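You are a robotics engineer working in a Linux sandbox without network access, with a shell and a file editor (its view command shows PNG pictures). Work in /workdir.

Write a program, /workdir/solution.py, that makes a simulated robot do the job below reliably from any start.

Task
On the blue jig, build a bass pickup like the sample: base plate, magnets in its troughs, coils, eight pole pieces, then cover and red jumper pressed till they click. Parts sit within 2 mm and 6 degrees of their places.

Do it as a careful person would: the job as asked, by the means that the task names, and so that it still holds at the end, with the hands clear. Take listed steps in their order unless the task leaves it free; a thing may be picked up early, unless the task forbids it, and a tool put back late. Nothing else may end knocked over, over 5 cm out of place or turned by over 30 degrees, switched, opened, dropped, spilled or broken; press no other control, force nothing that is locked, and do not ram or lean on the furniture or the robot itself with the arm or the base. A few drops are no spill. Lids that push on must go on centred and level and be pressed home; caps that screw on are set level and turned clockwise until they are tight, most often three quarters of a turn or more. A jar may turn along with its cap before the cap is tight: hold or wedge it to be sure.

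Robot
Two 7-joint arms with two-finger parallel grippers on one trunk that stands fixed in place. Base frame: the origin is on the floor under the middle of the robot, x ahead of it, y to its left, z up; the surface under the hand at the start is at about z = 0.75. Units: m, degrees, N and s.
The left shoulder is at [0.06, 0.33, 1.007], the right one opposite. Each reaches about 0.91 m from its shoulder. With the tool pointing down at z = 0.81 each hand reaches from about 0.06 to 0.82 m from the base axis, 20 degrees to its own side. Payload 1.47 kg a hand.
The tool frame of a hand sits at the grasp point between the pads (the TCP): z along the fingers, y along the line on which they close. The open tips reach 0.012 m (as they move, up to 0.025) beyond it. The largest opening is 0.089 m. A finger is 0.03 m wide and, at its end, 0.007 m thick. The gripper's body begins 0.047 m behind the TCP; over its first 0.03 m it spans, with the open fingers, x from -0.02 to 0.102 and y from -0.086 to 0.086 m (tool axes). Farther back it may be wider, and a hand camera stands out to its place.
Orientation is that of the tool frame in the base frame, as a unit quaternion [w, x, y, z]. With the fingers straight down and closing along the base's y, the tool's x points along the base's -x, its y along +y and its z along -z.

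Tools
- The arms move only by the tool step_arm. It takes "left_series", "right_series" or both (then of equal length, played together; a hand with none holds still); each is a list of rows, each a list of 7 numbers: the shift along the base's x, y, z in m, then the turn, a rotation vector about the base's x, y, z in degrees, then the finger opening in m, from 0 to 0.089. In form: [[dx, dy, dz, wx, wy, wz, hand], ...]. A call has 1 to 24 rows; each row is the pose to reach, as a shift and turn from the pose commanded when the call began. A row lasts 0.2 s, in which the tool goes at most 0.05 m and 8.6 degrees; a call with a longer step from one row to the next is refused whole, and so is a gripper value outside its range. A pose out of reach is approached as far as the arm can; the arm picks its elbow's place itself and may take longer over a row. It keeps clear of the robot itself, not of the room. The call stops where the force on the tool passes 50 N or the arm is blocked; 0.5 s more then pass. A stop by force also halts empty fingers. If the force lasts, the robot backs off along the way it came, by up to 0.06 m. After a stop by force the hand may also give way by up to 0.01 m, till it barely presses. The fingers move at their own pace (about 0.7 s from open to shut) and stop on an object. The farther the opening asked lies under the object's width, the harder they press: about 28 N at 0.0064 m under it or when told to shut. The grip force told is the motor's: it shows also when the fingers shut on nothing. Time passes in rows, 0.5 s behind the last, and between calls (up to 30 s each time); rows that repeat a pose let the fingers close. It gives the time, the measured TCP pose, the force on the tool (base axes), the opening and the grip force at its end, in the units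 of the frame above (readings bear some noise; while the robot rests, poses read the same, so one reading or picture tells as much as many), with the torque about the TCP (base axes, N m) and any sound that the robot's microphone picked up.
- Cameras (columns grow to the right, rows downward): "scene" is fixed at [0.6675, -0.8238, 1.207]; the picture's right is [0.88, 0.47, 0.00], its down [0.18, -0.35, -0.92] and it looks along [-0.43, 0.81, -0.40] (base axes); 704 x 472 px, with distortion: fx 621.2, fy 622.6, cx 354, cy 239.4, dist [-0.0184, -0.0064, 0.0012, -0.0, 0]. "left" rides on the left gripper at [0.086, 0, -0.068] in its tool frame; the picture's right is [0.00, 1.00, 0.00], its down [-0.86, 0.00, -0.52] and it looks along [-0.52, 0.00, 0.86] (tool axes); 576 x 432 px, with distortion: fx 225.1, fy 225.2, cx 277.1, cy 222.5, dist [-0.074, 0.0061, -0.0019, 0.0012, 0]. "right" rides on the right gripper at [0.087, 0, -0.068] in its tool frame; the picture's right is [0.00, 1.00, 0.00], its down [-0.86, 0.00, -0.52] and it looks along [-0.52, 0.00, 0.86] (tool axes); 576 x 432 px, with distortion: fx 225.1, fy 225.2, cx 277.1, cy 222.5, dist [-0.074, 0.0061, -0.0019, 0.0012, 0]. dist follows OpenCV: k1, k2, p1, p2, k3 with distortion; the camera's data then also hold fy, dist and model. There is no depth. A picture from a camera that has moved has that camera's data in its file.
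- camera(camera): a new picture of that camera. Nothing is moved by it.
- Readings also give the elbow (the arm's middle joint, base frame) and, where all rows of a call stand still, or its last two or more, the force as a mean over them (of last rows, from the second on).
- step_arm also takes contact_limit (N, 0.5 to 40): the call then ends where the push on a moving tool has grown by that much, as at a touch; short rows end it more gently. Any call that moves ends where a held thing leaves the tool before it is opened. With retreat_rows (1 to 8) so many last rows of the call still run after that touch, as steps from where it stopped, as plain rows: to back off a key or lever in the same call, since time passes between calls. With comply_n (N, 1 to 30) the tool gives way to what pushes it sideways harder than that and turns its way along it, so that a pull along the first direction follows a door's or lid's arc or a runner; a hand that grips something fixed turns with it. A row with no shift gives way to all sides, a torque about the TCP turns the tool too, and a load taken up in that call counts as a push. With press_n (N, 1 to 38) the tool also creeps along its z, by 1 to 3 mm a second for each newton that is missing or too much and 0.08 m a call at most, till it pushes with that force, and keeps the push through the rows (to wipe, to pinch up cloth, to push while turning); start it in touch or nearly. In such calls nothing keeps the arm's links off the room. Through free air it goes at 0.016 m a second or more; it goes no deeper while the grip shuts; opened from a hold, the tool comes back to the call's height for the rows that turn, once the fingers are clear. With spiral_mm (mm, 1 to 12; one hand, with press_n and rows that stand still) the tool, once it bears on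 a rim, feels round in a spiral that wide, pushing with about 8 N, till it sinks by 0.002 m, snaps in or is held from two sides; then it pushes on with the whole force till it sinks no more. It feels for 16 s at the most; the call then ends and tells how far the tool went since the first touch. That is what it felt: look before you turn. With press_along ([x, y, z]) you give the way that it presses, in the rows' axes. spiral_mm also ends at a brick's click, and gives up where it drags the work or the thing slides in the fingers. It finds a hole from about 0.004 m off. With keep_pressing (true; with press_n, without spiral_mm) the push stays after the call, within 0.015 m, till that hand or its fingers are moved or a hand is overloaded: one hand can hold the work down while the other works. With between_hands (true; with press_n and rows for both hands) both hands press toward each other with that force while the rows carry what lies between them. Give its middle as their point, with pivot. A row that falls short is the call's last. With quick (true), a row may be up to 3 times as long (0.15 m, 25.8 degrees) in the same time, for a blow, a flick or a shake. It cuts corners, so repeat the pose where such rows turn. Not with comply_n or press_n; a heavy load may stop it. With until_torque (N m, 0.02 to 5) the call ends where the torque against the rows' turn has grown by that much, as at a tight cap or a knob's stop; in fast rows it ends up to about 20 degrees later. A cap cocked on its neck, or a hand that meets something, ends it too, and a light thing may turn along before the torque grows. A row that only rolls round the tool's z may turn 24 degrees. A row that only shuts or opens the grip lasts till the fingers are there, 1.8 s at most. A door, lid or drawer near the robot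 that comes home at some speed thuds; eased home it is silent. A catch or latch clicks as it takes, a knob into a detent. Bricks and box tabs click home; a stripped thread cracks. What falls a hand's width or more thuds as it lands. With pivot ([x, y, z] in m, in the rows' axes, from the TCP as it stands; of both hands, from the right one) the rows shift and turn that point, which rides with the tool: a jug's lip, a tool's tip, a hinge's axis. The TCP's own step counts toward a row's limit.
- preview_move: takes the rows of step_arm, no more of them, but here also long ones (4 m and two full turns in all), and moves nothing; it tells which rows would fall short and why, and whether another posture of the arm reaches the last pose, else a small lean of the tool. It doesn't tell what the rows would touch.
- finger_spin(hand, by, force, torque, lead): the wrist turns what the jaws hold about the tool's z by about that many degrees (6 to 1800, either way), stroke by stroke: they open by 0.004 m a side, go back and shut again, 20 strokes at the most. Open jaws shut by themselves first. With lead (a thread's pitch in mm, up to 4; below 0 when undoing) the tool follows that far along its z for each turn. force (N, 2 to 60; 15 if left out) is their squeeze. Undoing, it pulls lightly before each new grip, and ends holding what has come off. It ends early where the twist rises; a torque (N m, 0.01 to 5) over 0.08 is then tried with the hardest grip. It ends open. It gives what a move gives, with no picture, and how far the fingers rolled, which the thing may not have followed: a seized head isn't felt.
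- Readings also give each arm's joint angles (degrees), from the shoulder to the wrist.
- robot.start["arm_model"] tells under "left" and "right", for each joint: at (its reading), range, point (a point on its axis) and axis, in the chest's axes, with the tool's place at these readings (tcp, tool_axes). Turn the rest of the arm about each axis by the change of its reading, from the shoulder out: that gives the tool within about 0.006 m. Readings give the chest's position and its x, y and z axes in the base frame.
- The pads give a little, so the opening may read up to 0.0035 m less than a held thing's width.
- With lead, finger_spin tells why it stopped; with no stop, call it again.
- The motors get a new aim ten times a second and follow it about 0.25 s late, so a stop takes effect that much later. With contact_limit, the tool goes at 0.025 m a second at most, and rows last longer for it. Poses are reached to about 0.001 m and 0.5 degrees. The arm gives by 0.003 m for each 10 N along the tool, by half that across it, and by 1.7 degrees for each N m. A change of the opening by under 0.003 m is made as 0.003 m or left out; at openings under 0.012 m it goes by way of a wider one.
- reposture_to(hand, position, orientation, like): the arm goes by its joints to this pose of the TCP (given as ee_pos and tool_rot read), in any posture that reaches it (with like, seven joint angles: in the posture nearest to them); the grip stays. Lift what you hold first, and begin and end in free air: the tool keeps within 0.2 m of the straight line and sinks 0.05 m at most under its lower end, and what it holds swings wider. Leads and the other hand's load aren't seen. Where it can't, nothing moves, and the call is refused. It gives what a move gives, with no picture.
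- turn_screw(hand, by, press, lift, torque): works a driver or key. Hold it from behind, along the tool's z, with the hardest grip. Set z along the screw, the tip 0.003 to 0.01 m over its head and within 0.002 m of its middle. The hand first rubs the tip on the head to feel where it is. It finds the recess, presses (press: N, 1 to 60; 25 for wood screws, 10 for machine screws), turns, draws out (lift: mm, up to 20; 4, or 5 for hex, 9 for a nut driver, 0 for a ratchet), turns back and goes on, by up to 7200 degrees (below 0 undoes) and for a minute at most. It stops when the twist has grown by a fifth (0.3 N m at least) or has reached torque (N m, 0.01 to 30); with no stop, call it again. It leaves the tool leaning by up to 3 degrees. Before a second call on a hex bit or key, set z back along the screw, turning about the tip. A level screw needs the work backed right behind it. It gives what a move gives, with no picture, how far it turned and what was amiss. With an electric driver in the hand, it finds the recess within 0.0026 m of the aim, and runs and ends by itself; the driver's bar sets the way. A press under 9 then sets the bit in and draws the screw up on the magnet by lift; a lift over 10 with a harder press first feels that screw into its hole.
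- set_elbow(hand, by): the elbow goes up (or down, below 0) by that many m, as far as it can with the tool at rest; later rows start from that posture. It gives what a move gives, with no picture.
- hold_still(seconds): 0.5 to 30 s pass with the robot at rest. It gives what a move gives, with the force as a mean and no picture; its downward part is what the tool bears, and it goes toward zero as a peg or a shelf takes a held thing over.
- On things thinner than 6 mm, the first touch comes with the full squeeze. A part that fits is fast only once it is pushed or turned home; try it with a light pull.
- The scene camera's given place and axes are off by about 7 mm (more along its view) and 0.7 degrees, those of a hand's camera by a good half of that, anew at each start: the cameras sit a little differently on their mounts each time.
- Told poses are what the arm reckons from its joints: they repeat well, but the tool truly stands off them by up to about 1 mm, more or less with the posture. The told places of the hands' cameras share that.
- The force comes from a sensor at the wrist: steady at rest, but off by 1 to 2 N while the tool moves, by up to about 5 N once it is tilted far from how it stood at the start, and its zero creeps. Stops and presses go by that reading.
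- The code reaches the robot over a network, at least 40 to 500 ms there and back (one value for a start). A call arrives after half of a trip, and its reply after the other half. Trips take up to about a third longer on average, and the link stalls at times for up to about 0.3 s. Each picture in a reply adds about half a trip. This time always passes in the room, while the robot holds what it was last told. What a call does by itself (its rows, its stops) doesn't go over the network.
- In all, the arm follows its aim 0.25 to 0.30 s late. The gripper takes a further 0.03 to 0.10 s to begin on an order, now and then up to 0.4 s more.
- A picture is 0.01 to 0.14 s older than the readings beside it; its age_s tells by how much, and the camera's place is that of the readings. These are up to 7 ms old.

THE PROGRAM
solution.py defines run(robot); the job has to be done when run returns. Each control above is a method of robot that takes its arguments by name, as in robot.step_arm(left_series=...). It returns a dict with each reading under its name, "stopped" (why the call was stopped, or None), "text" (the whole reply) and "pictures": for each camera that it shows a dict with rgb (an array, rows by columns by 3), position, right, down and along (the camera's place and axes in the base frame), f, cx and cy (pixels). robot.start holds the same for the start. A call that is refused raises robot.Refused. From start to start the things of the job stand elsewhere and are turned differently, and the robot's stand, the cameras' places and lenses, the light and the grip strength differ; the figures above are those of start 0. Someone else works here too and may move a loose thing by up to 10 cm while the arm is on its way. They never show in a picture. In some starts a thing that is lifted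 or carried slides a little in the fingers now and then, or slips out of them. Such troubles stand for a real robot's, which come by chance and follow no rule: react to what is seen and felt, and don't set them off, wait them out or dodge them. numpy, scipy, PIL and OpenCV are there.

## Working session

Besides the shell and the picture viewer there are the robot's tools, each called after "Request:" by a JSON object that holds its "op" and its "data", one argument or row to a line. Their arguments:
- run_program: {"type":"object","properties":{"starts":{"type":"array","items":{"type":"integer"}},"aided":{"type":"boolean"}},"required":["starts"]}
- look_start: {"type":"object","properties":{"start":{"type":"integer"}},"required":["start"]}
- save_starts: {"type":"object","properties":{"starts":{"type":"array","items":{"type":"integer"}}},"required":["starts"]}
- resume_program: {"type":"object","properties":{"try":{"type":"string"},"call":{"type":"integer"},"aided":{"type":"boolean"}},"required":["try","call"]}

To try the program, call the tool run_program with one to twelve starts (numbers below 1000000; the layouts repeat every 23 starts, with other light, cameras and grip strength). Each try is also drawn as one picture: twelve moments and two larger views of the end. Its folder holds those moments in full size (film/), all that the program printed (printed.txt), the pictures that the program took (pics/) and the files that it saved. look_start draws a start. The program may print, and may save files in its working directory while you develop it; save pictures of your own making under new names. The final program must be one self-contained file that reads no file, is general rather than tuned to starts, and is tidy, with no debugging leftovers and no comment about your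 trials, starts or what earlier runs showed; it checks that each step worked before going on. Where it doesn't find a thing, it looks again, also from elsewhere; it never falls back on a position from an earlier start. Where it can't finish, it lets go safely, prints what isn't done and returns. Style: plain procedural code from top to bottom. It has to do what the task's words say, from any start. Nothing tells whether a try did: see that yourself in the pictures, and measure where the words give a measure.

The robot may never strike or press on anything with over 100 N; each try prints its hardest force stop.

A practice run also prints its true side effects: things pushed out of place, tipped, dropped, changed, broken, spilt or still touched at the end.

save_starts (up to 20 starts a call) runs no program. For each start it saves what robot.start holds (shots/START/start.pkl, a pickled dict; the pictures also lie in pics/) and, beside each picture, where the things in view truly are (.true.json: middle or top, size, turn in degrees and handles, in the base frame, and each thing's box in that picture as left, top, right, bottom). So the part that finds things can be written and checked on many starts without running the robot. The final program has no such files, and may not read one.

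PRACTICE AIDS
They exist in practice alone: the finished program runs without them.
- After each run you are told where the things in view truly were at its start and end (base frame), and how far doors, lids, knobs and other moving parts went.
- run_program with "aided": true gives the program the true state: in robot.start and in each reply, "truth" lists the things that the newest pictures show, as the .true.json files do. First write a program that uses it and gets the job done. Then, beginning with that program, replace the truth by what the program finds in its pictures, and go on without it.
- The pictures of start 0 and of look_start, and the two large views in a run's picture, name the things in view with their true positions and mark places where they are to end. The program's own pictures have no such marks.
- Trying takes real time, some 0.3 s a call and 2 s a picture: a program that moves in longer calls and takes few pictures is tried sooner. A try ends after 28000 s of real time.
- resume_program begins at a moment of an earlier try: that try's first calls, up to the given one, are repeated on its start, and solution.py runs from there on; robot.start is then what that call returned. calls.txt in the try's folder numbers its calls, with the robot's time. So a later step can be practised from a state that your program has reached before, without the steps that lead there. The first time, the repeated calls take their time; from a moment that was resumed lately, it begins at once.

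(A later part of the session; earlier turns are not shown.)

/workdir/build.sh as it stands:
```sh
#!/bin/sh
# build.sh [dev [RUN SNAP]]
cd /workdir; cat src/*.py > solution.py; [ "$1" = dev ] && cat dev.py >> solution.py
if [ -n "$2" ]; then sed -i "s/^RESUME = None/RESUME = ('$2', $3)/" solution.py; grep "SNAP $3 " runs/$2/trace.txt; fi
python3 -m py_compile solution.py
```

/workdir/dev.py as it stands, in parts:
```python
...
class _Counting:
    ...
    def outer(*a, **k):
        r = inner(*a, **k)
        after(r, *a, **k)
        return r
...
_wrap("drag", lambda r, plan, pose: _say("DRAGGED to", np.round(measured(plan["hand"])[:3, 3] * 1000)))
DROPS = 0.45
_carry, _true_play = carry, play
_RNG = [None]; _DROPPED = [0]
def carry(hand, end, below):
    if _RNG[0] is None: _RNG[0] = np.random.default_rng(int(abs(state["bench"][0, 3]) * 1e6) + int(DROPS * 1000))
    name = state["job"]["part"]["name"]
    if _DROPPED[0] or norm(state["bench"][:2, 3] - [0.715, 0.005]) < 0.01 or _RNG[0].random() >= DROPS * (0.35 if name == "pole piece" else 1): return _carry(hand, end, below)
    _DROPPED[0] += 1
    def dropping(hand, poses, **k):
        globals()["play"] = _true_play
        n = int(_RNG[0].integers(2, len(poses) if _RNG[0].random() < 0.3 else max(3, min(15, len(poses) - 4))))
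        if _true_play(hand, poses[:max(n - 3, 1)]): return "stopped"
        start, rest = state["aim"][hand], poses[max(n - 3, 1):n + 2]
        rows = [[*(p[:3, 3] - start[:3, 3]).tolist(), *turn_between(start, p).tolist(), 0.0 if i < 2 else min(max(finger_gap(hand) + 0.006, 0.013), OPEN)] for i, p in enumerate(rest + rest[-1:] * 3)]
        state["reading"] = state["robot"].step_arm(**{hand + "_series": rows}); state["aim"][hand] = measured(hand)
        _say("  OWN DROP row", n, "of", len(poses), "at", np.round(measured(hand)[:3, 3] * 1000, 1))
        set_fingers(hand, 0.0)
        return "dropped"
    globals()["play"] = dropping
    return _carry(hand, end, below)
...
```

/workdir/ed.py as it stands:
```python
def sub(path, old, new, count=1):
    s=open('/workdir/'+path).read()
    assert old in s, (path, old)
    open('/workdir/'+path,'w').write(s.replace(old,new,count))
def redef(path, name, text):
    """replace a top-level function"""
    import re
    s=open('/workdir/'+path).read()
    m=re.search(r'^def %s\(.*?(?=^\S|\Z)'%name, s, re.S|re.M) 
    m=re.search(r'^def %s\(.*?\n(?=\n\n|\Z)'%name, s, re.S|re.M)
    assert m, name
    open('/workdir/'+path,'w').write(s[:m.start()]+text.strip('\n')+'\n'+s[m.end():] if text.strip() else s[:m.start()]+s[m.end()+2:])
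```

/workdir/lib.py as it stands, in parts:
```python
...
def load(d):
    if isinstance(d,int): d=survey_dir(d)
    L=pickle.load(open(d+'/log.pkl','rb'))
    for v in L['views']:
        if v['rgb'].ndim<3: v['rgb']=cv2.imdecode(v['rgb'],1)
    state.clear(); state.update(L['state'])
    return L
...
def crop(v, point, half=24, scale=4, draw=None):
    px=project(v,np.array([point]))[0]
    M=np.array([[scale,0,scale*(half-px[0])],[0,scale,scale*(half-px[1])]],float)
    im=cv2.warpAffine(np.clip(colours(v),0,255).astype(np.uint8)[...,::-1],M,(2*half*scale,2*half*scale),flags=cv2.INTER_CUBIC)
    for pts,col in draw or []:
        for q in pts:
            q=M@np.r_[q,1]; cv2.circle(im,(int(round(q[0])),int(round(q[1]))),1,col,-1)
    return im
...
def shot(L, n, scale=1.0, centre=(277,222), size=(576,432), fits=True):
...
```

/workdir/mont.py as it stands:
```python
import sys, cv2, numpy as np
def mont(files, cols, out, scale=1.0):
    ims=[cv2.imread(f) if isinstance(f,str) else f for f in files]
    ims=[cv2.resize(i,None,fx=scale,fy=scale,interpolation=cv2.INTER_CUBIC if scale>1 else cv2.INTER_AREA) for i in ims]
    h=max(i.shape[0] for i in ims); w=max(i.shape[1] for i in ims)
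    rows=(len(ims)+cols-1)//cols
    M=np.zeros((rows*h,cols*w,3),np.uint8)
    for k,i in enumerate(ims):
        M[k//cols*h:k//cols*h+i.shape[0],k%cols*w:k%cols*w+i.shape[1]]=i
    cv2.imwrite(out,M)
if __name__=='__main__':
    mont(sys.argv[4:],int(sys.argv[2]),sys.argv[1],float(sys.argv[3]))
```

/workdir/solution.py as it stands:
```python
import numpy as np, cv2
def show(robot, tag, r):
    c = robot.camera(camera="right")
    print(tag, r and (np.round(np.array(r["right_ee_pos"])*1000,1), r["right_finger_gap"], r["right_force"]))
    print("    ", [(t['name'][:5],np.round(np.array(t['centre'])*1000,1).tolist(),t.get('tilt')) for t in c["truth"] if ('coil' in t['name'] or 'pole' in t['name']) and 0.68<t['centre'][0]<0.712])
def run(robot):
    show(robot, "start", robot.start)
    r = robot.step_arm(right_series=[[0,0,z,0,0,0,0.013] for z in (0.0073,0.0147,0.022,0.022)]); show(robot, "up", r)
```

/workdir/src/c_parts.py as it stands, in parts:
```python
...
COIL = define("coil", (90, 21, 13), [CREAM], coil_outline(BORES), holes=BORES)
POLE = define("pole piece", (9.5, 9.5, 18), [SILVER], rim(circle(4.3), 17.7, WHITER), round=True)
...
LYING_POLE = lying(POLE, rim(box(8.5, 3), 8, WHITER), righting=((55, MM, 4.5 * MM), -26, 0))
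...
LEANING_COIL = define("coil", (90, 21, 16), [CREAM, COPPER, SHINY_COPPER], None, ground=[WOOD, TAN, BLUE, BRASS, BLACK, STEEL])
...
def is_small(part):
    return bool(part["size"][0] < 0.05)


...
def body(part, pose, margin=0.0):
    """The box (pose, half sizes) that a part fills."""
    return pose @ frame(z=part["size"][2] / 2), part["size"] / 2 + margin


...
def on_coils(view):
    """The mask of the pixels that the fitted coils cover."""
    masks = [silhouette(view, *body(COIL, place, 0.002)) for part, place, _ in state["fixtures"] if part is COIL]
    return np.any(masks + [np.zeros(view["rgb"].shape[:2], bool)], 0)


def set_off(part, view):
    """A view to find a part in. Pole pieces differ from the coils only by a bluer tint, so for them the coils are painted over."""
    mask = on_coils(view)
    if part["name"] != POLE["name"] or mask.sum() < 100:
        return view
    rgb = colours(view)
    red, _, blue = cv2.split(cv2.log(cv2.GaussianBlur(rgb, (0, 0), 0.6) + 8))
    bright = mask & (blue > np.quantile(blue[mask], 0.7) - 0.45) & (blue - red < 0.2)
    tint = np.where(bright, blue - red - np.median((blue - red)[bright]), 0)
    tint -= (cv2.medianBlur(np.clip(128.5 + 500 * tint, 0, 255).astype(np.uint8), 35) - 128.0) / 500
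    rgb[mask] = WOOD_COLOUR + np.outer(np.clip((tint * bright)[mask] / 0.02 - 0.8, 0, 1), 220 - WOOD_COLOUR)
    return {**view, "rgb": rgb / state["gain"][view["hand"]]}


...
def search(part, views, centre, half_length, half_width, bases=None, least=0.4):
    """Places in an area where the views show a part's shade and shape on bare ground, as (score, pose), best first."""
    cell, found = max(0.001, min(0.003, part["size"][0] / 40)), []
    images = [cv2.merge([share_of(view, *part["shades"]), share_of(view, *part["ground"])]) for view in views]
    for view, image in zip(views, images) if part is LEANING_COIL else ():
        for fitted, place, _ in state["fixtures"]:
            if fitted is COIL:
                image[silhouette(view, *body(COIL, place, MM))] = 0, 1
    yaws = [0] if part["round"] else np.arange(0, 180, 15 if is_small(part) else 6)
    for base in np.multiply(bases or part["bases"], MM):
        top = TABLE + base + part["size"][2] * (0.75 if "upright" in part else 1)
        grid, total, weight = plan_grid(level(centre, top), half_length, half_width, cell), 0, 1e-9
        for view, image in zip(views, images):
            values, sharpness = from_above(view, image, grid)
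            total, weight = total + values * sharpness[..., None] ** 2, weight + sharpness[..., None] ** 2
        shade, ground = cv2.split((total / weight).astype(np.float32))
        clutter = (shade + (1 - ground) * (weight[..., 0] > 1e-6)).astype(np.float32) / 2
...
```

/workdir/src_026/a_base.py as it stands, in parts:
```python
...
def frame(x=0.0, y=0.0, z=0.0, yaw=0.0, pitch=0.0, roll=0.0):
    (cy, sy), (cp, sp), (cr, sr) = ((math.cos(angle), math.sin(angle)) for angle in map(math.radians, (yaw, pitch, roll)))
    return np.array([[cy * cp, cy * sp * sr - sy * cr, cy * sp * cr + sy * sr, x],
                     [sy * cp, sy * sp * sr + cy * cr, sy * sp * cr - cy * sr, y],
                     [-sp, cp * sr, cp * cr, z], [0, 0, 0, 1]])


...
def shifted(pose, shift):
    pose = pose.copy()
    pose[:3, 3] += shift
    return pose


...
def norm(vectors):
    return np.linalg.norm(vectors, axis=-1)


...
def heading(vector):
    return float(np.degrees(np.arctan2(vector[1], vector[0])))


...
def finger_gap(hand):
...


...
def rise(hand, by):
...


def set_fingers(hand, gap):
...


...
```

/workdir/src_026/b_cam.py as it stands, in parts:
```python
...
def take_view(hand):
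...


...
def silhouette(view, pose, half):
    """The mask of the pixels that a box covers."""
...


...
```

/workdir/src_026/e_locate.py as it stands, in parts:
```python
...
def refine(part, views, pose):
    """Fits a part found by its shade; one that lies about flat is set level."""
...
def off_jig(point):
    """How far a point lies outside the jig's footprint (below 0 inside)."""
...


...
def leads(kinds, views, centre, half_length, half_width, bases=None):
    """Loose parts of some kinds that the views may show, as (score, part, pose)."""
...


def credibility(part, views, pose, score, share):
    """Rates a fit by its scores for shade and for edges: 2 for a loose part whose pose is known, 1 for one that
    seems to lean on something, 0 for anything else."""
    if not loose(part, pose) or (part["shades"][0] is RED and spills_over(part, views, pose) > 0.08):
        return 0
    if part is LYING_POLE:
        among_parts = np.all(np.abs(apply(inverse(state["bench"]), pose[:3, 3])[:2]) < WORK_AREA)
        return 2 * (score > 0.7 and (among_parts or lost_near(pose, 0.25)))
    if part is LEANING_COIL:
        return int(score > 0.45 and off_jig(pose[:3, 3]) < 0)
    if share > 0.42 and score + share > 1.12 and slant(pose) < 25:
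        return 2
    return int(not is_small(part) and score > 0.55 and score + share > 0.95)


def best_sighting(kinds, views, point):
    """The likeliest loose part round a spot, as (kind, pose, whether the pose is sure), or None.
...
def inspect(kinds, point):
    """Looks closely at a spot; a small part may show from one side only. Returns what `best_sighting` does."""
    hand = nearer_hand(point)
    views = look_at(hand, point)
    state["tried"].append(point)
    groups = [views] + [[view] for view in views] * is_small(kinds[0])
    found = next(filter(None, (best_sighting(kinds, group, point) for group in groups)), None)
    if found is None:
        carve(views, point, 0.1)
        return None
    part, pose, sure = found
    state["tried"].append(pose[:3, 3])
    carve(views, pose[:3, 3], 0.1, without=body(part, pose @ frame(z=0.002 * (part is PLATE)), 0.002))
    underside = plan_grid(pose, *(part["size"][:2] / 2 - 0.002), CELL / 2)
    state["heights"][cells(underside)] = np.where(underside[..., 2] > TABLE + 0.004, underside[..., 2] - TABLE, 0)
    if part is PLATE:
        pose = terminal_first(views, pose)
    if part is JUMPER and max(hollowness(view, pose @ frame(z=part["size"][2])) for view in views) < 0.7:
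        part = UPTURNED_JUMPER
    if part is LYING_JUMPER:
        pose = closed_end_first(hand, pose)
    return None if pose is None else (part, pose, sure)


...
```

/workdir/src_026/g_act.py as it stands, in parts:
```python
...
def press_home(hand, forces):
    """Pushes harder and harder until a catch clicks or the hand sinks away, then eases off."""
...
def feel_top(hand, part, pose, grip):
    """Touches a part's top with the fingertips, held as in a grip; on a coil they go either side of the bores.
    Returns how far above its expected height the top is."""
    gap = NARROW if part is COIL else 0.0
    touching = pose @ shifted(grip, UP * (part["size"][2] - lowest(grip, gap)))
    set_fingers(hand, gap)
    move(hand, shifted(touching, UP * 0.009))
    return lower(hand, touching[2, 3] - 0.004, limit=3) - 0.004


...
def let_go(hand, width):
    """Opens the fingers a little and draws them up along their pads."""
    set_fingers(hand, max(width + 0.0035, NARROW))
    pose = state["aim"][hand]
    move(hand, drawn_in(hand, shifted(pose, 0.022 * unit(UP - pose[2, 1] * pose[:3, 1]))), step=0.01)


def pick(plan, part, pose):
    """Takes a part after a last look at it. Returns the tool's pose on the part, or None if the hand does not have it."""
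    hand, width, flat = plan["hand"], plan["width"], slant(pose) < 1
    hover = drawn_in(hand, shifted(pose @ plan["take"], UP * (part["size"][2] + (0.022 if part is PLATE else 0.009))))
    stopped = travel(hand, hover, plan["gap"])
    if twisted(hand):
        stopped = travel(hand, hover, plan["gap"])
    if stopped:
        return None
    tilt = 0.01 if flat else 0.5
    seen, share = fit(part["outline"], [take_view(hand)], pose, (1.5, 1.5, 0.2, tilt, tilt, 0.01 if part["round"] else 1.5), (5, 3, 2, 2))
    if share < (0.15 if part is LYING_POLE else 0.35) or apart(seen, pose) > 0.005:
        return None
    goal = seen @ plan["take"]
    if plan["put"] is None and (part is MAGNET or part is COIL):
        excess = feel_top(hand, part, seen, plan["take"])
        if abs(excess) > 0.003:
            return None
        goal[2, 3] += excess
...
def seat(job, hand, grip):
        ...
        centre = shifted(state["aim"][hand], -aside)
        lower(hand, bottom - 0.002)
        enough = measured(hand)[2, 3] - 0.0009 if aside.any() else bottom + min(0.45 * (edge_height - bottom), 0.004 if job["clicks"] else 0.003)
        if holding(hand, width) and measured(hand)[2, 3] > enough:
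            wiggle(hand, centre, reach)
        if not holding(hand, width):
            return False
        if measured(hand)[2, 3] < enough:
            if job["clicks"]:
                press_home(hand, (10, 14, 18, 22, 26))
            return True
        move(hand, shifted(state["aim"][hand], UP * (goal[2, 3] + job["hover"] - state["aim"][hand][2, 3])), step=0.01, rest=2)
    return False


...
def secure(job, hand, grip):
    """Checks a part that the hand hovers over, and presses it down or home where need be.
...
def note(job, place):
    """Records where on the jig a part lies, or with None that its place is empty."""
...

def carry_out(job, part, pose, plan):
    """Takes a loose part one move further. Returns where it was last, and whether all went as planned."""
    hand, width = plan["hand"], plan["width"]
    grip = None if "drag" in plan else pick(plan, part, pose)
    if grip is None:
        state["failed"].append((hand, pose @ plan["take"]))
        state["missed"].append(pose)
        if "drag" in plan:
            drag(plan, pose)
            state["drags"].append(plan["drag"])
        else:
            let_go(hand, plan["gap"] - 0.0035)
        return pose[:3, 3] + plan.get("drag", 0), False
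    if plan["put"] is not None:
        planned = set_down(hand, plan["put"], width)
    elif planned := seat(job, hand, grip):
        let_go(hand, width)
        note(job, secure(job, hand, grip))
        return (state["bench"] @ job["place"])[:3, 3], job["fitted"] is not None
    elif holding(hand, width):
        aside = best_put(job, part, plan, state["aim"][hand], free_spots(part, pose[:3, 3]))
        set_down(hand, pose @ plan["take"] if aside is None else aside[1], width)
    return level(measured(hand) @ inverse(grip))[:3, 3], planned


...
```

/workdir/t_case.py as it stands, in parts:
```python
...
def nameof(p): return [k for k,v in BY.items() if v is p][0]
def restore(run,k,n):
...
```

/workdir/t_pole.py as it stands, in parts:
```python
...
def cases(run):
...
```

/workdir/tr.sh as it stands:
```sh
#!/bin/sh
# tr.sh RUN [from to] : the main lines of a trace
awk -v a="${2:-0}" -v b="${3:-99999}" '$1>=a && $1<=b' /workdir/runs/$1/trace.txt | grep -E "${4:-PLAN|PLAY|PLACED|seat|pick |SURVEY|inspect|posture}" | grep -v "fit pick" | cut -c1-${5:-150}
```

View /workdir/v/a.png

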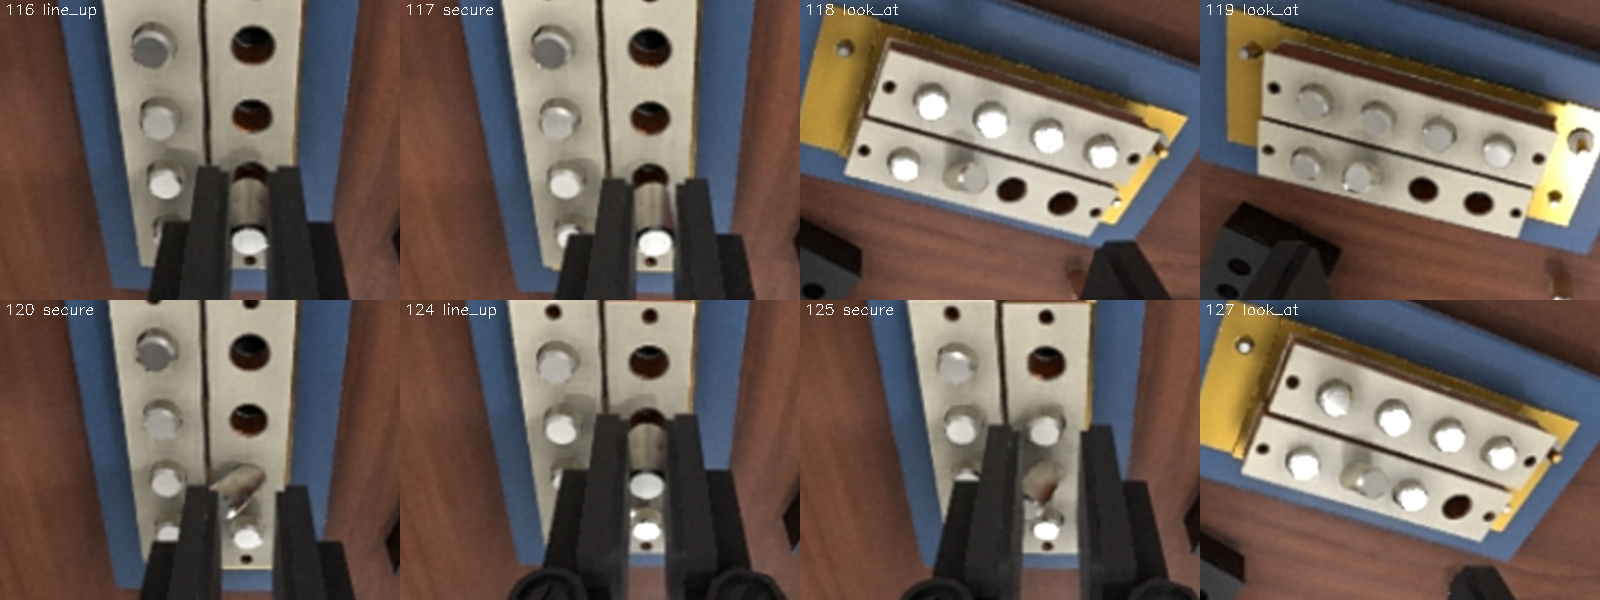

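```bash
cd /workdir && cat > t_gap.py <<'E'
import pickle,glob,sys,collections,numpy as np
C=collections.Counter()
for run in sys.argv[1:]:
  for d in sorted(glob.glob('runs/%s_start*'%run)):
    L=pickle.load(open(d+'/log.pkl','rb'))
    for v in L['views']:
        if v['tag']=='secure':
            C[round(v['gap']*1000*2)/2]+=1
            if v['gap']<0.012: print(d,v['n'],v['time'],v['gap'])
print(sorted(C.items()))
E
python3 t_gap.py 024 025 026; grep -n " 85[0-9]\.\| 86[0-2]\." runs/025_start66/calls.txt; python3 - <<'E'
import pickle
L=pickle.load(open('/workdir/runs/025_start66/log.pkl','rb'))
for j in L['joints']:
    if 853<j[0]<863: print(j[0],j[3])
print([L['views'][n]['gap'] for n in (116,117,118)])
E
```

```text
runs/025_start66 117 860.1 0.0093
[(9.5, 1), (12.0, 1), (12.5, 7), (13.0, 169), (13.5, 104)]
446:446 850.4 s step_arm
447:447 850.6 s camera
448:448 852.0 s step_arm
449:449 853.2 s step_arm
450:450 854.3 s step_arm
451:451 856.8 s step_arm
452:452 858.6 s step_arm
453:453 860.1 s step_arm
454:454 860.3 s camera
455:455 861.3 s step_arm
853.2 [0.6519, -0.1372, 0.8202]
854.3 [0.6519, -0.1372, 0.8202]
856.8 [0.6521, -0.1373, 0.8099]
858.6 [0.6522, -0.1374, 0.81]
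860.1 [0.6515, -0.1369, 0.8298]
861.3 [0.6513, -0.1369, 0.8319]
[0.0096, 0.0093, 0.0887]
```

```bash
cd /workdir && python3 - <<'E'
from ed import *
sub('src/c_parts.py','''    bright = mask & (blue > np.quantile(blue[mask], 0.7) - 0.45) & (blue - red < 0.2)
''','''    bright = mask & (blue > np.quantile(blue[mask], 0.7) - 0.6) & (cv2.dilate(blue - red, np.ones((5, 5))) < 0.25)
''')
sub('src/c_parts.py','''    for view, image in zip(views, images) if part is LEANING_COIL else ():
        for fitted, place, _ in state["fixtures"]:
            if fitted is COIL:
                image[silhouette(view, *body(COIL, place, MM))] = 0, 1
''','''    for view, image in zip(views, images) if part is LEANING_COIL else ():
        image[on_coils(view)] = 0, 1
''')
sub('src/c_parts.py','body(COIL, place, 0.002)','body(COIL, place, 0.0015)')
sub('src/g_act.py','''    set_fingers(hand, max(width + 0.0035, NARROW))
    pose = state["aim"][hand]
''','''    for slack in (0.004, 0.008, 0.012):
        set_fingers(hand, np.clip(width + slack, NARROW, OPEN))
        if finger_gap(hand) > width + 0.002:
            break
    pose = state["aim"][hand]
''')
sub('src/g_act.py','plan["gap"] - 0.0035','plan["gap"] - 0.004')
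E
cat > t_pole2.py <<'E'
from t_pole import *
from t_case import nameof
for run in sys.argv[1:]:
    for k,n in cases(run):
        L,_=restore(run,k,n); vs=[set_off(POLE,v) for v in L['views'][n-1:n+1]]; point=state['bench'][:3,3]; state['lost']=[point]
        if vs[0]['tag']!='look_at' or vs[1]['tag']!='look_at': continue
        T={tuple(np.round(np.array(t['centre'])*1000).astype(int).tolist())+(t['tilt'],) for m in (n-1,n) for t in L['truth'][m] if t['name']=='pole piece' and t['centre'][2]>0.785}
        out=[]
        for g in (vs,vs[:1],vs[1:]):
            f=best_sighting([POLE,LYING_POLE],g,point)
            out.append('-' if f is None or off_jig(f[1][:3,3])>0 else nameof(f[0])[0]+str(np.round(f[1][:3,3]*1000).astype(int))+' %.0f'%heading(f[1][:3,0]))
        if T or set(out)!={'-'}: print(run,k,n,T or '',out)
E
python3 t_pole2.py 024 025 026
```

```text
024 47 151  ['P[618 -68 789] 0', '-', '-']
024 48 118  ['P[512 488 785] -0', '-', '-']
024 50 127  ['P[630  44 785] -0', '-', '-']
024 54 173  ['P[ 613 -140  785] -0', '-', '-']
024 55 157  ['P[665  30 787] 0', '-', '-']
024 60 122  ['P[632  49 784] -0', '-', '-']
024 68 141  ['P[674  17 785] -0', '-', '-']
025 62 159  ['P[614 -70 786] 0', '-', '-']
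025 63 116  ['P[ 649 -102  786] 0', '-', '-']
025 64 148  ['P[ 663 -169  786] -0', '-', '-']
025 66 119 {(656, -135, 791, 33)} ['P[ 657 -137  778] -0', '-', '-']
025 66 154  ['P[ 662 -174  786] 0', '-', '-']
026 71 149  ['P[513 427 786] 0', '-', '-']
026 81 116 {(696, 12, 791, 90)} ['L[696  13 787] 144', '-', '-']
026 81 122 {(696, 12, 791, 90)} ['L[695  13 787] 147', '-', '-']
026 81 138 {(695, 13, 791, 90)} ['P[698  11 777] -0', '-', '-']
026 81 214 {(688, 12, 791, 90)} ['-', '-', '-']
026 81 241 {(689, 11, 790, 72)} ['-', '-', '-']
026 83 142  ['P[648  39 786] 0', '-', '-']
026 90 124 {(702, -84, 790, 70)} ['P[693 -88 762] -0', '-', '-']
026 90 130 {(702, -84, 790, 70)} ['-', '-', '-']
026 90 162 {(694, -108, 791, 90), (697, -93, 795, 0)} ['P[697 -93 786] 0', '-', '-']
026 95 160  ['P[ 647 -102  785] -0', '-', '-']
```

```bash
cd /workdir && python3 - <<'E'
from ed import *
redef('src/c_parts.py','on_coils','''
def covered_by(part, view):
    """The mask of the pixels that the fitted parts of a kind cover."""
    masks = [silhouette(view, *body(part, place, 0.0015)) for fitted, place, _ in state["fixtures"] if fitted is part]
    return np.any(masks + [np.zeros(view["rgb"].shape[:2], bool)], 0)
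''')
sub('src/c_parts.py','image[on_coils(view)]','image[covered_by(COIL, view)]')
sub('src/c_parts.py','mask = on_coils(view)','mask = covered_by(COIL, view)')
sub('src/c_parts.py','''    rgb[mask] = WOOD_COLOUR + np.outer(np.clip((tint * bright)[mask] / 0.02 - 0.8, 0, 1), 220 - WOOD_COLOUR)
''','''    steel = cv2.dilate(np.clip(tint * bright / 0.02 - 0.8, 0, 1), np.ones((2, 2))) * ~covered_by(POLE, view)
    rgb[mask] = WOOD_COLOUR + np.outer(steel[mask], 220 - WOOD_COLOUR)
''')
E
cat > t_pole3.py <<'E'
from t_pole import *
from t_case import nameof
ims=[]
for a in sys.argv[1:]:
    run,k,n=a.split(':'); n=int(n)
    L,_=restore(run,k,n); vs=[set_off(POLE,v) for v in L['views'][n-1:n+1]]; point=state['bench'][:3,3]; state['lost']=[point]
    print(a,{tuple(np.round(np.array(t['centre'])*1000).astype(int).tolist())+(t['tilt'],t['yaw']) for m in (n-1,n) for t in L['truth'][m] if t['name']=='pole piece' and t['centre'][2]>0.785})
    for s,p,pose in leads([POLE,LYING_POLE],vs,frame(*point),0.06,0.06,(0,6,12,17,22,28,36))[:3]:
        q,sh=refine(p,vs,pose); print('    ',nameof(p)[0],'%.2f'%s,np.round(pose[:3,3]*1000),'%.0f'%heading(pose[:3,0]),np.round(q[:3,3]*1000),'%.0f %.2f'%(heading(q[:3,0]),sh))
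    for v,w in zip(vs,L['views'][n-1:n+1]): ims+= [crop(x,point+[0,0,0.04],70,2) for x in (w,v)]
cv2.imwrite('v/a.png',np.vstack([np.hstack(ims[i:i+4]) for i in range(0,len(ims),4)]))
E
python3 t_pole3.py 026:81:116 026:81:138 026:81:214 026:90:124 026:90:162 025:66:119
```

```text
026:81:116 {(696, 12, 791, 90, -125.0)}
     L 0.93 [694.  13. 786.] 150 [696.  12. 788.] 145 0.55
     P 0.81 [692.  15. 778.] 0 [690.  15. 777.] -0 0.53
     P 0.81 [699.  10. 778.] 0 [699.  10. 777.] -0 0.59
026:81:138 {(695, 13, 791, 90, -124.0)}
     P 0.53 [637.  17. 762.] 0 [636.  18. 762.] -0 0.59
     L 0.50 [673.  40. 786.] 30 [675.  39. 785.] 44 0.50
     P 0.47 [647.  11. 778.] 0 [648.  10. 777.] -0 0.39
026:81:214 {(688, 12, 791, 90, -134.0)}
     P 0.61 [637.  18. 762.] 0 [638.  20. 762.] 0 0.52
     P 0.57 [648.  13. 778.] 0 [648.  14. 779.] 0 0.50
     L 0.49 [660.  51. 762.] 45 [660.  51. 762.] 45 0.43
026:90:124 {(702, -84, 790, 70, 62.0)}
     P 0.72 [ 702. -133.  778.] 0 [ 702. -135.  778.] 0 0.71
     L 0.69 [700. -86. 786.] 90 [699. -87. 785.] 89 0.50
     P 0.61 [ 694. -137.  767.] 0 [ 694. -138.  766.] -0 0.43
026:90:162 {(697, -93, 795, 0, -40.0), (694, -108, 791, 90, 0.0)}
     L 0.76 [ 687. -107.  778.] 90 [ 689. -108.  778.] 89 0.57
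     P 0.76 [697. -93. 786.] 0 [696. -93. 786.] 0 0.81
     P 0.69 [ 708. -131.  786.] 0 [ 708. -133.  787.] 0 0.45
025:66:119 {(656, -135, 791, 33, -119.0)}
     P 0.86 [ 658. -138.  778.] 0 [ 658. -138.  780.] 0 0.72
     L 0.56 [ 652. -138.  786.] 0 [ 652. -138.  785.] 1 0.27
     L 0.40 [ 636. -132.  762.] 0 [ 636. -133.  762.] 11 0.32
```

View /workdir/v/a.png

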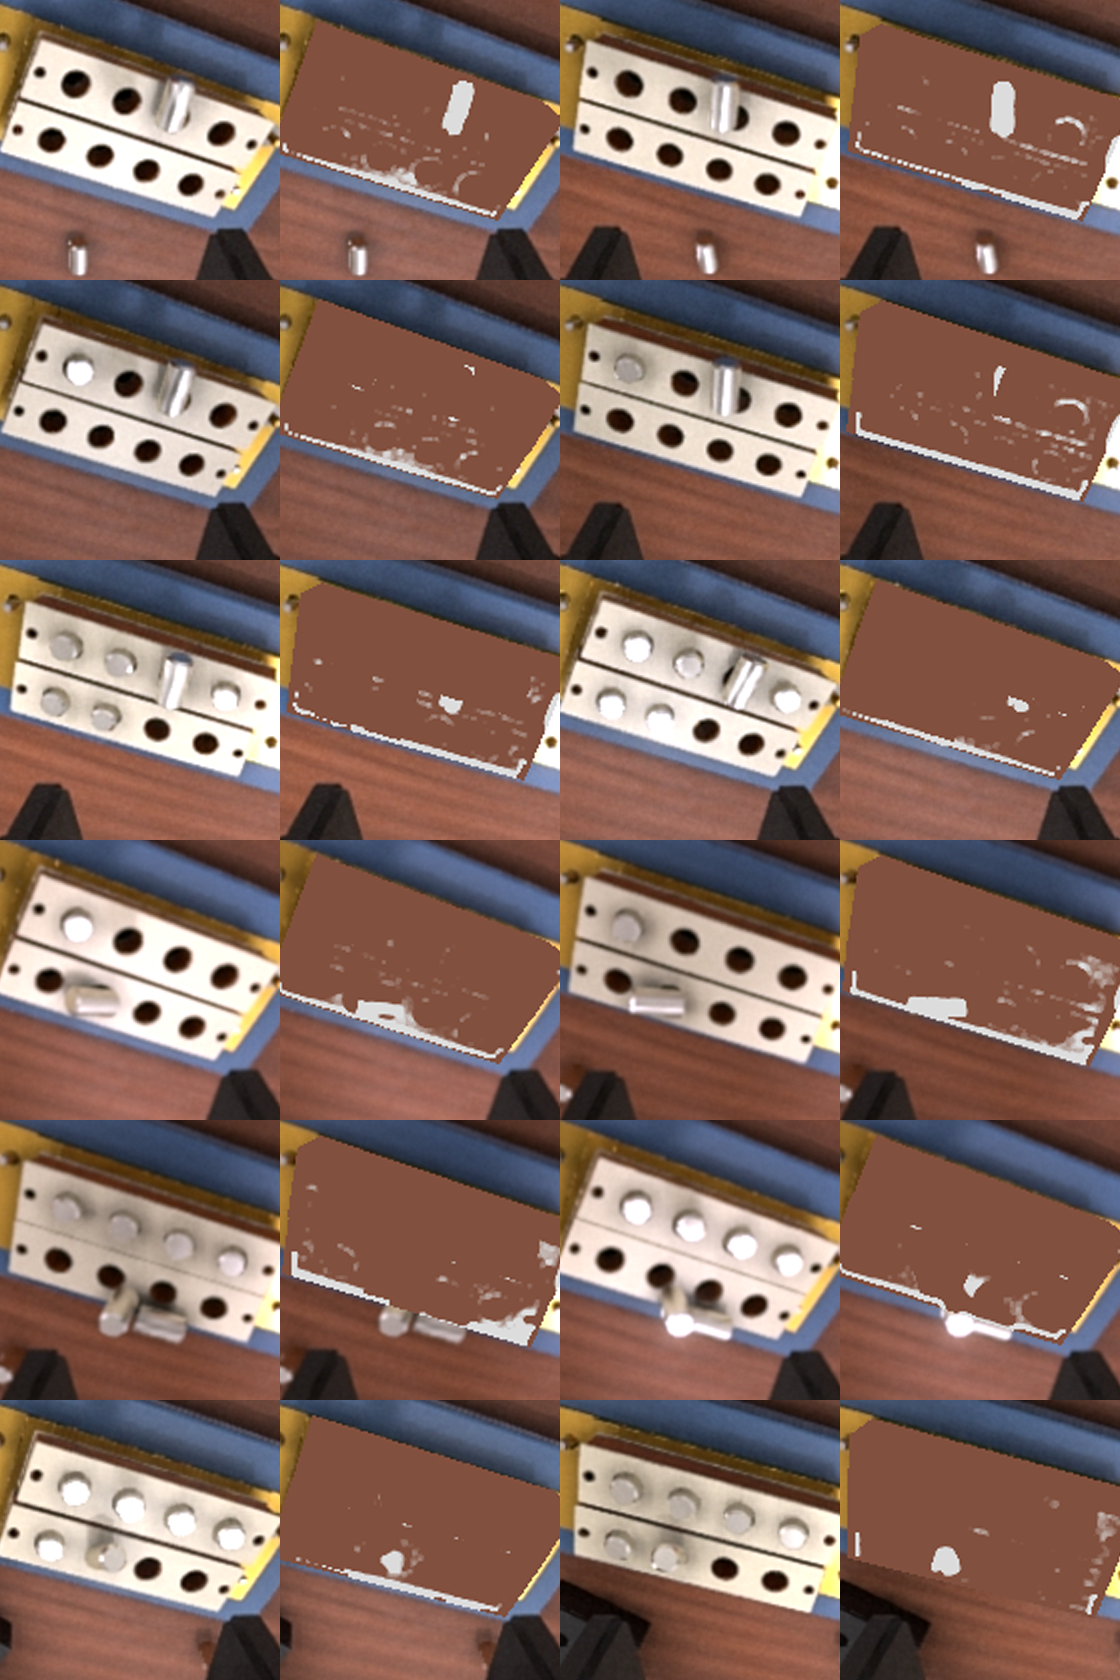

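```bash
cd /workdir && python3 - <<'E'
from ed import *
redef('src/c_parts.py','covered_by','''
def covered_by(part, view, depth):
    """The mask of the pixels that the fitted parts of a kind cover, down to a depth under their tops."""
    half = np.append(part["size"][:2] / 2 + 0.0015, depth / 2)
    masks = [silhouette(view, place @ frame(z=part["size"][2] - depth / 2), half) for fitted, place, _ in state["fixtures"] if fitted is part]
    return np.any(masks + [np.zeros(view["rgb"].shape[:2], bool)], 0)
''')
sub('src/c_parts.py','image[covered_by(COIL, view)]','image[covered_by(COIL, view, 0.014)]')
sub('src/c_parts.py','mask = covered_by(COIL, view)','mask = covered_by(COIL, view, 0.014)')
sub('src/c_parts.py','covered_by(POLE, view)','covered_by(POLE, view, 0.002)')
sub('src/c_parts.py','np.ones((5, 5))) < 0.25','np.ones((7, 7))) < 0.15')
sub('src/e_locate.py','''        return 2 * (score > 0.7 and (among_parts''','''        return 2 * (score > (0.7 if pose[2, 3] < TABLE + 0.03 else 0.6) and (among_parts''')
sub('src/e_locate.py','''    groups = [views] + [[view] for view in views] * is_small(kinds[0])
''','''    shown = [set_off(kinds[0], view) for view in views]
    groups = [shown] + [[view] for view in shown] * is_small(kinds[0])
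''')
sub('src/g_act.py','fit(part["outline"], [take_view(hand)], pose, (1.5, 1.5, 0.2, tilt, tilt, 0.01 if part["round"] else 1.5), (5, 3, 2, 2))',
 'fit(part["outline"], [view], pose, (1.5, 1.5, 0.2, tilt, tilt, 0.01 if part["round"] else 1.5), (5, 3, 2, 2))')
sub('src/g_act.py','    tilt = 0.01 if flat else 0.5\n','    view, tilt = set_off(part, take_view(hand)), 0.01 if flat else 0.5\n')
sub('src/g_act.py','shifted(touching, UP * 0.009))','shifted(touching, UP * (0.015 if part is POLE else 0.009)))')
sub('src/g_act.py','''            if job["clicks"]:
                press_home(hand, (10, 14, 18, 22, 26))
''','''            if job["clicks"]:
                press_home(hand, (10, 14, 18, 22, 26))
            elif job["part"] is POLE:
                rise(hand, 0.003)  # Fingers that open while they bear on a coil can roll it off its pins.
''')
sub('src/g_act.py','''                    note(job, secure(job, hand, grip))


def fit_one''','''                    place = secure(job, hand, grip)
                    if job["part"] is not POLE or feel_top(hand, POLE, state["jig"][hand] @ job["place"], grip) < 0.002:
                        note(job, place)


def fit_one''')
E
python3 t_pole3.py 026:81:116 026:90:124 026:90:162 025:66:119; python3 t_pole2.py 024 025 026
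```

```text
026:81:116 {(696, 12, 791, 90, -125.0)}
     L 0.93 [694.  13. 786.] 150 [696.  13. 788.] 145 0.52
     P 0.81 [699.  10. 778.] 0 [699.  10. 777.] -0 0.56
     P 0.81 [692.  15. 778.] 0 [690.  15. 777.] -0 0.56
026:90:124 {(702, -84, 790, 70, 62.0)}
     P 0.72 [ 703. -131.  778.] 0 [ 703. -133.  779.] 0 0.40
     L 0.66 [701. -86. 786.] 90 [701. -86. 787.] 89 0.52
     L 0.66 [ 703. -132.  786.] 0 [ 703. -133.  787.] 7 0.18
026:90:162 {(697, -93, 795, 0, -40.0), (694, -108, 791, 90, 0.0)}
     L 0.79 [ 683. -108.  772.] 90 [ 684. -108.  773.] 83 0.34
     P 0.76 [697. -93. 786.] 0 [697. -93. 786.] 0 0.81
     L 0.74 [ 693. -109.  786.] 90 [ 693. -109.  787.] 90 0.68
025:66:119 {(656, -135, 791, 33, -119.0)}
     P 0.89 [ 658. -138.  778.] 0 [ 658. -138.  780.] 0 0.62
     L 0.53 [ 656. -140.  786.] 90 [ 655. -140.  783.] 89 0.30
024 67 158  ['P[ 701 -133  777] -0', '-', '-']
025 66 119 {(656, -135, 791, 33)} ['P[ 658 -138  780] 0', '-', '-']
026 81 116 {(696, 12, 791, 90)} ['L[696  13 788] 145', '-', '-']
026 81 122 {(696, 12, 791, 90)} ['L[694  13 788] 150', '-', '-']
026 81 138 {(695, 13, 791, 90)} ['-', '-', '-']
026 81 214 {(688, 12, 791, 90)} ['-', '-', '-']
026 81 241 {(689, 11, 790, 72)} ['-', '-', '-']
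026 90 124 {(702, -84, 790, 70)} ['L[701 -86 787] 89', '-', '-']
026 90 130 {(702, -84, 790, 70)} ['L[701 -86 787] 89', '-', '-']
026 90 162 {(694, -108, 791, 90), (697, -93, 795, 0)} ['P[697 -93 786] 0', '-', '-']
026 90 167  ['L[ 705 -134  788] 1', '-', '-']
```

View /workdir/v/a.png

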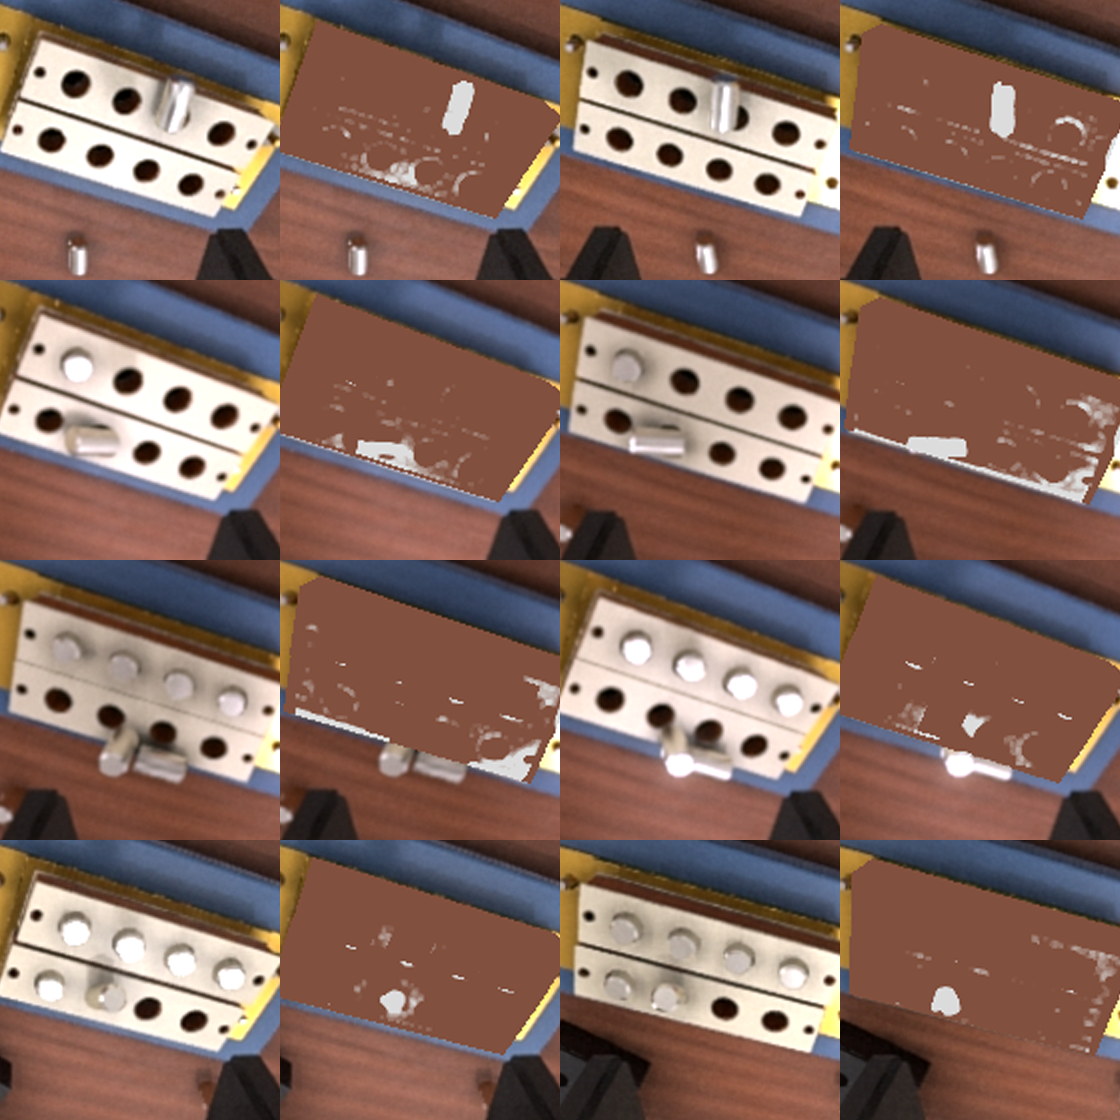

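```bash
cd /workdir && cat > t_moved.py <<'E'
import pickle,glob,sys,numpy as np,re
for run in sys.argv[1:]:
  for d in sorted(glob.glob('runs/%s_start*'%run)):
    L=pickle.load(open(d+'/log.pkl','rb')); k=int(d.split('start')[1])
    tr=open(d+'/trace.txt').read().splitlines()
    first={}
    for l in tr:
        if ' inspect ' in l: cur=l.split()[3]
        if '  lower' in l and 'cur' in dir(): first.setdefault(cur,int(l.split()[1][1:]))
    for name,key in (('base plate','base'),('pickup cover','cover'),('red jumper','red'),('wound coil','coil'),('magnet bar','magnet'),('pole piece','pole')):
        P=[]
        for n,T in enumerate(L['truth'][:first.get(key,0)+1]):
            for t in T or []:
                if t['name']==name and not any(np.linalg.norm(np.subtract(t['centre'],p)[:2])<0.015 for _,p,_ in P): P.append((n,t['centre'],t['yaw']))
        cnt={'coil':2,'magnet':2,'pole':8}.get(key,1)
        if len(P)>cnt:
            sh=lambda p:min(np.hypot(p[0]-0.06,abs(p[1])-0.33),9)
            print(run,k,k%23,key,[(n,np.round(np.array(p[:2])*1000).astype(int).tolist(),int(y),'%.2f'%sh(p)) for n,p,y in (P if cnt<8 else P[8:])], 'd %.0f'%(1000*np.linalg.norm(np.subtract(P[0][1],P[-1][1]))) if cnt==1 else '')
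E
python3 t_moved.py 020 022 023 024 025 026 | cut -c1-190
```

```text
020 19 19 base [(0, [506, 45], 46, '0.53'), (30, [530, 106], 47, '0.52')] d 66
020 20 20 coil [(0, [700, 286], -63, '0.64'), (0, [637, 137], 153, '0.61'), (69, [717, 353], -62, '0.66')] 
022 23 0 base [(0, [387, 413], 81, '0.34'), (44, [475, 458], 82, '0.43')] d 99
022 38 15 base [(0, [880, 191], 60, '0.83'), (27, [856, 150], 62, '0.82')] d 48
023 29 6 coil [(0, [710, 411], -57, '0.66'), (0, [579, 305], -65, '0.52'), (75, [666, 323], -60, '0.61')] 
023 35 12 base [(0, [617, 153], 45, '0.58'), (30, [625, 182], 46, '0.58')] d 30
024 48 2 base [(0, [549, 790], -81, '0.67'), (30, [482, 772], -85, '0.61')] d 69
024 55 9 magnet [(0, [617, 208], -90, '0.57'), (0, [569, 206], -85, '0.52'), (31, [573, 265], 128, '0.52')] 
025 59 13 pole [(66, [676, 58], 113, '0.67')] 
026 69 0 cover [(0, [460, -204], -112, '0.42'), (174, [477, -229], -110, '0.43')] d 30
026 78 9 red [(0, [528, 289], -120, '0.47'), (77, [543, 244], 138, '0.49')] d 47
026 81 12 pole [(99, [617, 76], -113, '0.61')] 
026 95 3 pole [(42, [533, -26], 75, '0.56')] 
```

```bash
cd /workdir && ./tr.sh 026_start91 | head; python3 - <<'E'
from lib import *
L=load('runs/026_start91'); last=None
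for n,T in enumerate(L['truth']):
    for t in T or []:
        if t['name']=='base plate' and (t['centre'],t['yaw'])!=last: last=(t['centre'],t['yaw']); print(n,L['views'][n]['time'],t)
print(state['shoulder'],state['bench'][:3,3],heading(state['bench'][:3,0]))
ns=[n for n,v in enumerate(L['views']) if v['tag']=='look_at'][:4]
cv2.imwrite('v/a.png',np.hstack([shot(L,n,0.8,size=(460,345)) for n in ns]))
E
```

```text
 125 v27 SURVEY {}
 132 v29 inspect base plate [927. 274. 754.] PLATE [928.1 272.6 748.7|0.0 -0.0 67.3]
 132 v29 PLAN left fetch tilt 41 skew 0 pin clash 0.0 [ 9. 40. 50.]
 136 v30 pick False None gap 12.0 F [ 0.5  1.  -0.1]
 144 v32 inspect base plate [928. 273. 749.] PLATE [1016.4 298.2 749.0|0.0 -0.0 73.0]
 144 v32 PLAN none
 158 v38 inspect base plate [928. 273. 749.] PLATE [1016.3 298.2 749.2|0.0 -0.0 73.1]
 158 v38 PLAN none
 205 v56 SURVEY {'wide': False}
 219 v58 inspect base plate [1014.  297.  754.] PLATE [1016.1 298.2 748.9|0.0 -0.0 73.0]
0 4.1 {'name': 'base plate', 'centre': [0.928, 0.269, 0.756], 'size': [0.13, 0.05, 0.012], 'yaw': 67.0, 'tilt': 0, 'foot_top_z': [0.75, 0.762]}
30 136.4 {'name': 'base plate', 'centre': [1.016, 0.294, 0.756], 'size': [0.13, 0.05, 0.012], 'yaw': 73.0, 'tilt': 0, 'foot_top_z': [0.75, 0.762]}
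{'left': array([0.06  , 0.33  , 1.0069]), 'right': array([ 0.06  , -0.33  ,  1.0069])} [ 0.65123467 -0.00666601  0.75      ] -134.9621840859793
```

View /workdir/v/a.png

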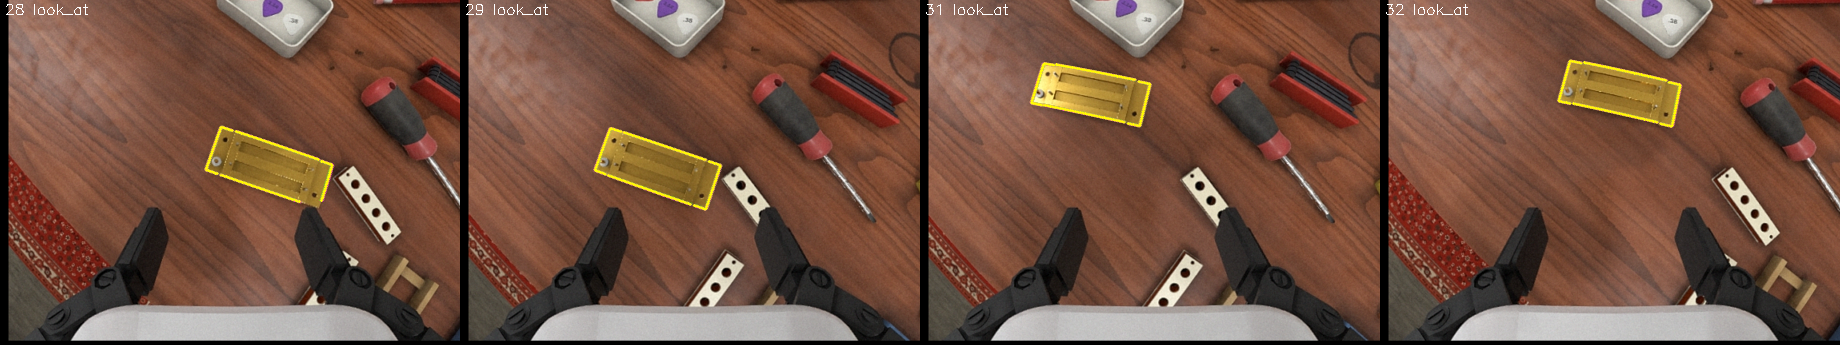

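```bash
cd /workdir && python3 - <<'E'
from ed import *
sub('dev.py','DROPS = 0.45','DROPS = 0.0; RAIN = 0.3')
sub('dev.py','''    if _DROPPED[0] or norm(state["bench"][:2, 3] - [0.715, 0.005]) < 0.01 or _RNG[0].random() >= DROPS * (0.35 if name == "pole piece" else 1): return _carry(hand, end, below)
''','''    rain = RAIN and name == "pole piece" and off_jig(end[:3, 3]) < 0
    if _DROPPED[0] or _RNG[0].random() >= (RAIN if rain else DROPS * (0.35 if name == "pole piece" else 1)): return _carry(hand, end, below)
    if rain: end = shifted(end, np.append(_RNG[0].normal(0, 0.005, 2), 0))
''')
sub('dev.py','''        if _true_play(hand, poses[:max(n - 3, 1)]): return "stopped"
''','''        if rain: n = len(poses) - int(_RNG[0].integers(0, 4))
        if _true_play(hand, poses[:max(n - 3, 1)]): return "stopped"
''')
sub('dev.py','rest = state["aim"][hand], poses[max(n - 3, 1):n + 2]','rest = state["aim"][hand], poses[max(n - 3, 1):n + 2]')
E
./build.sh dev
```

```text
(no output)
```

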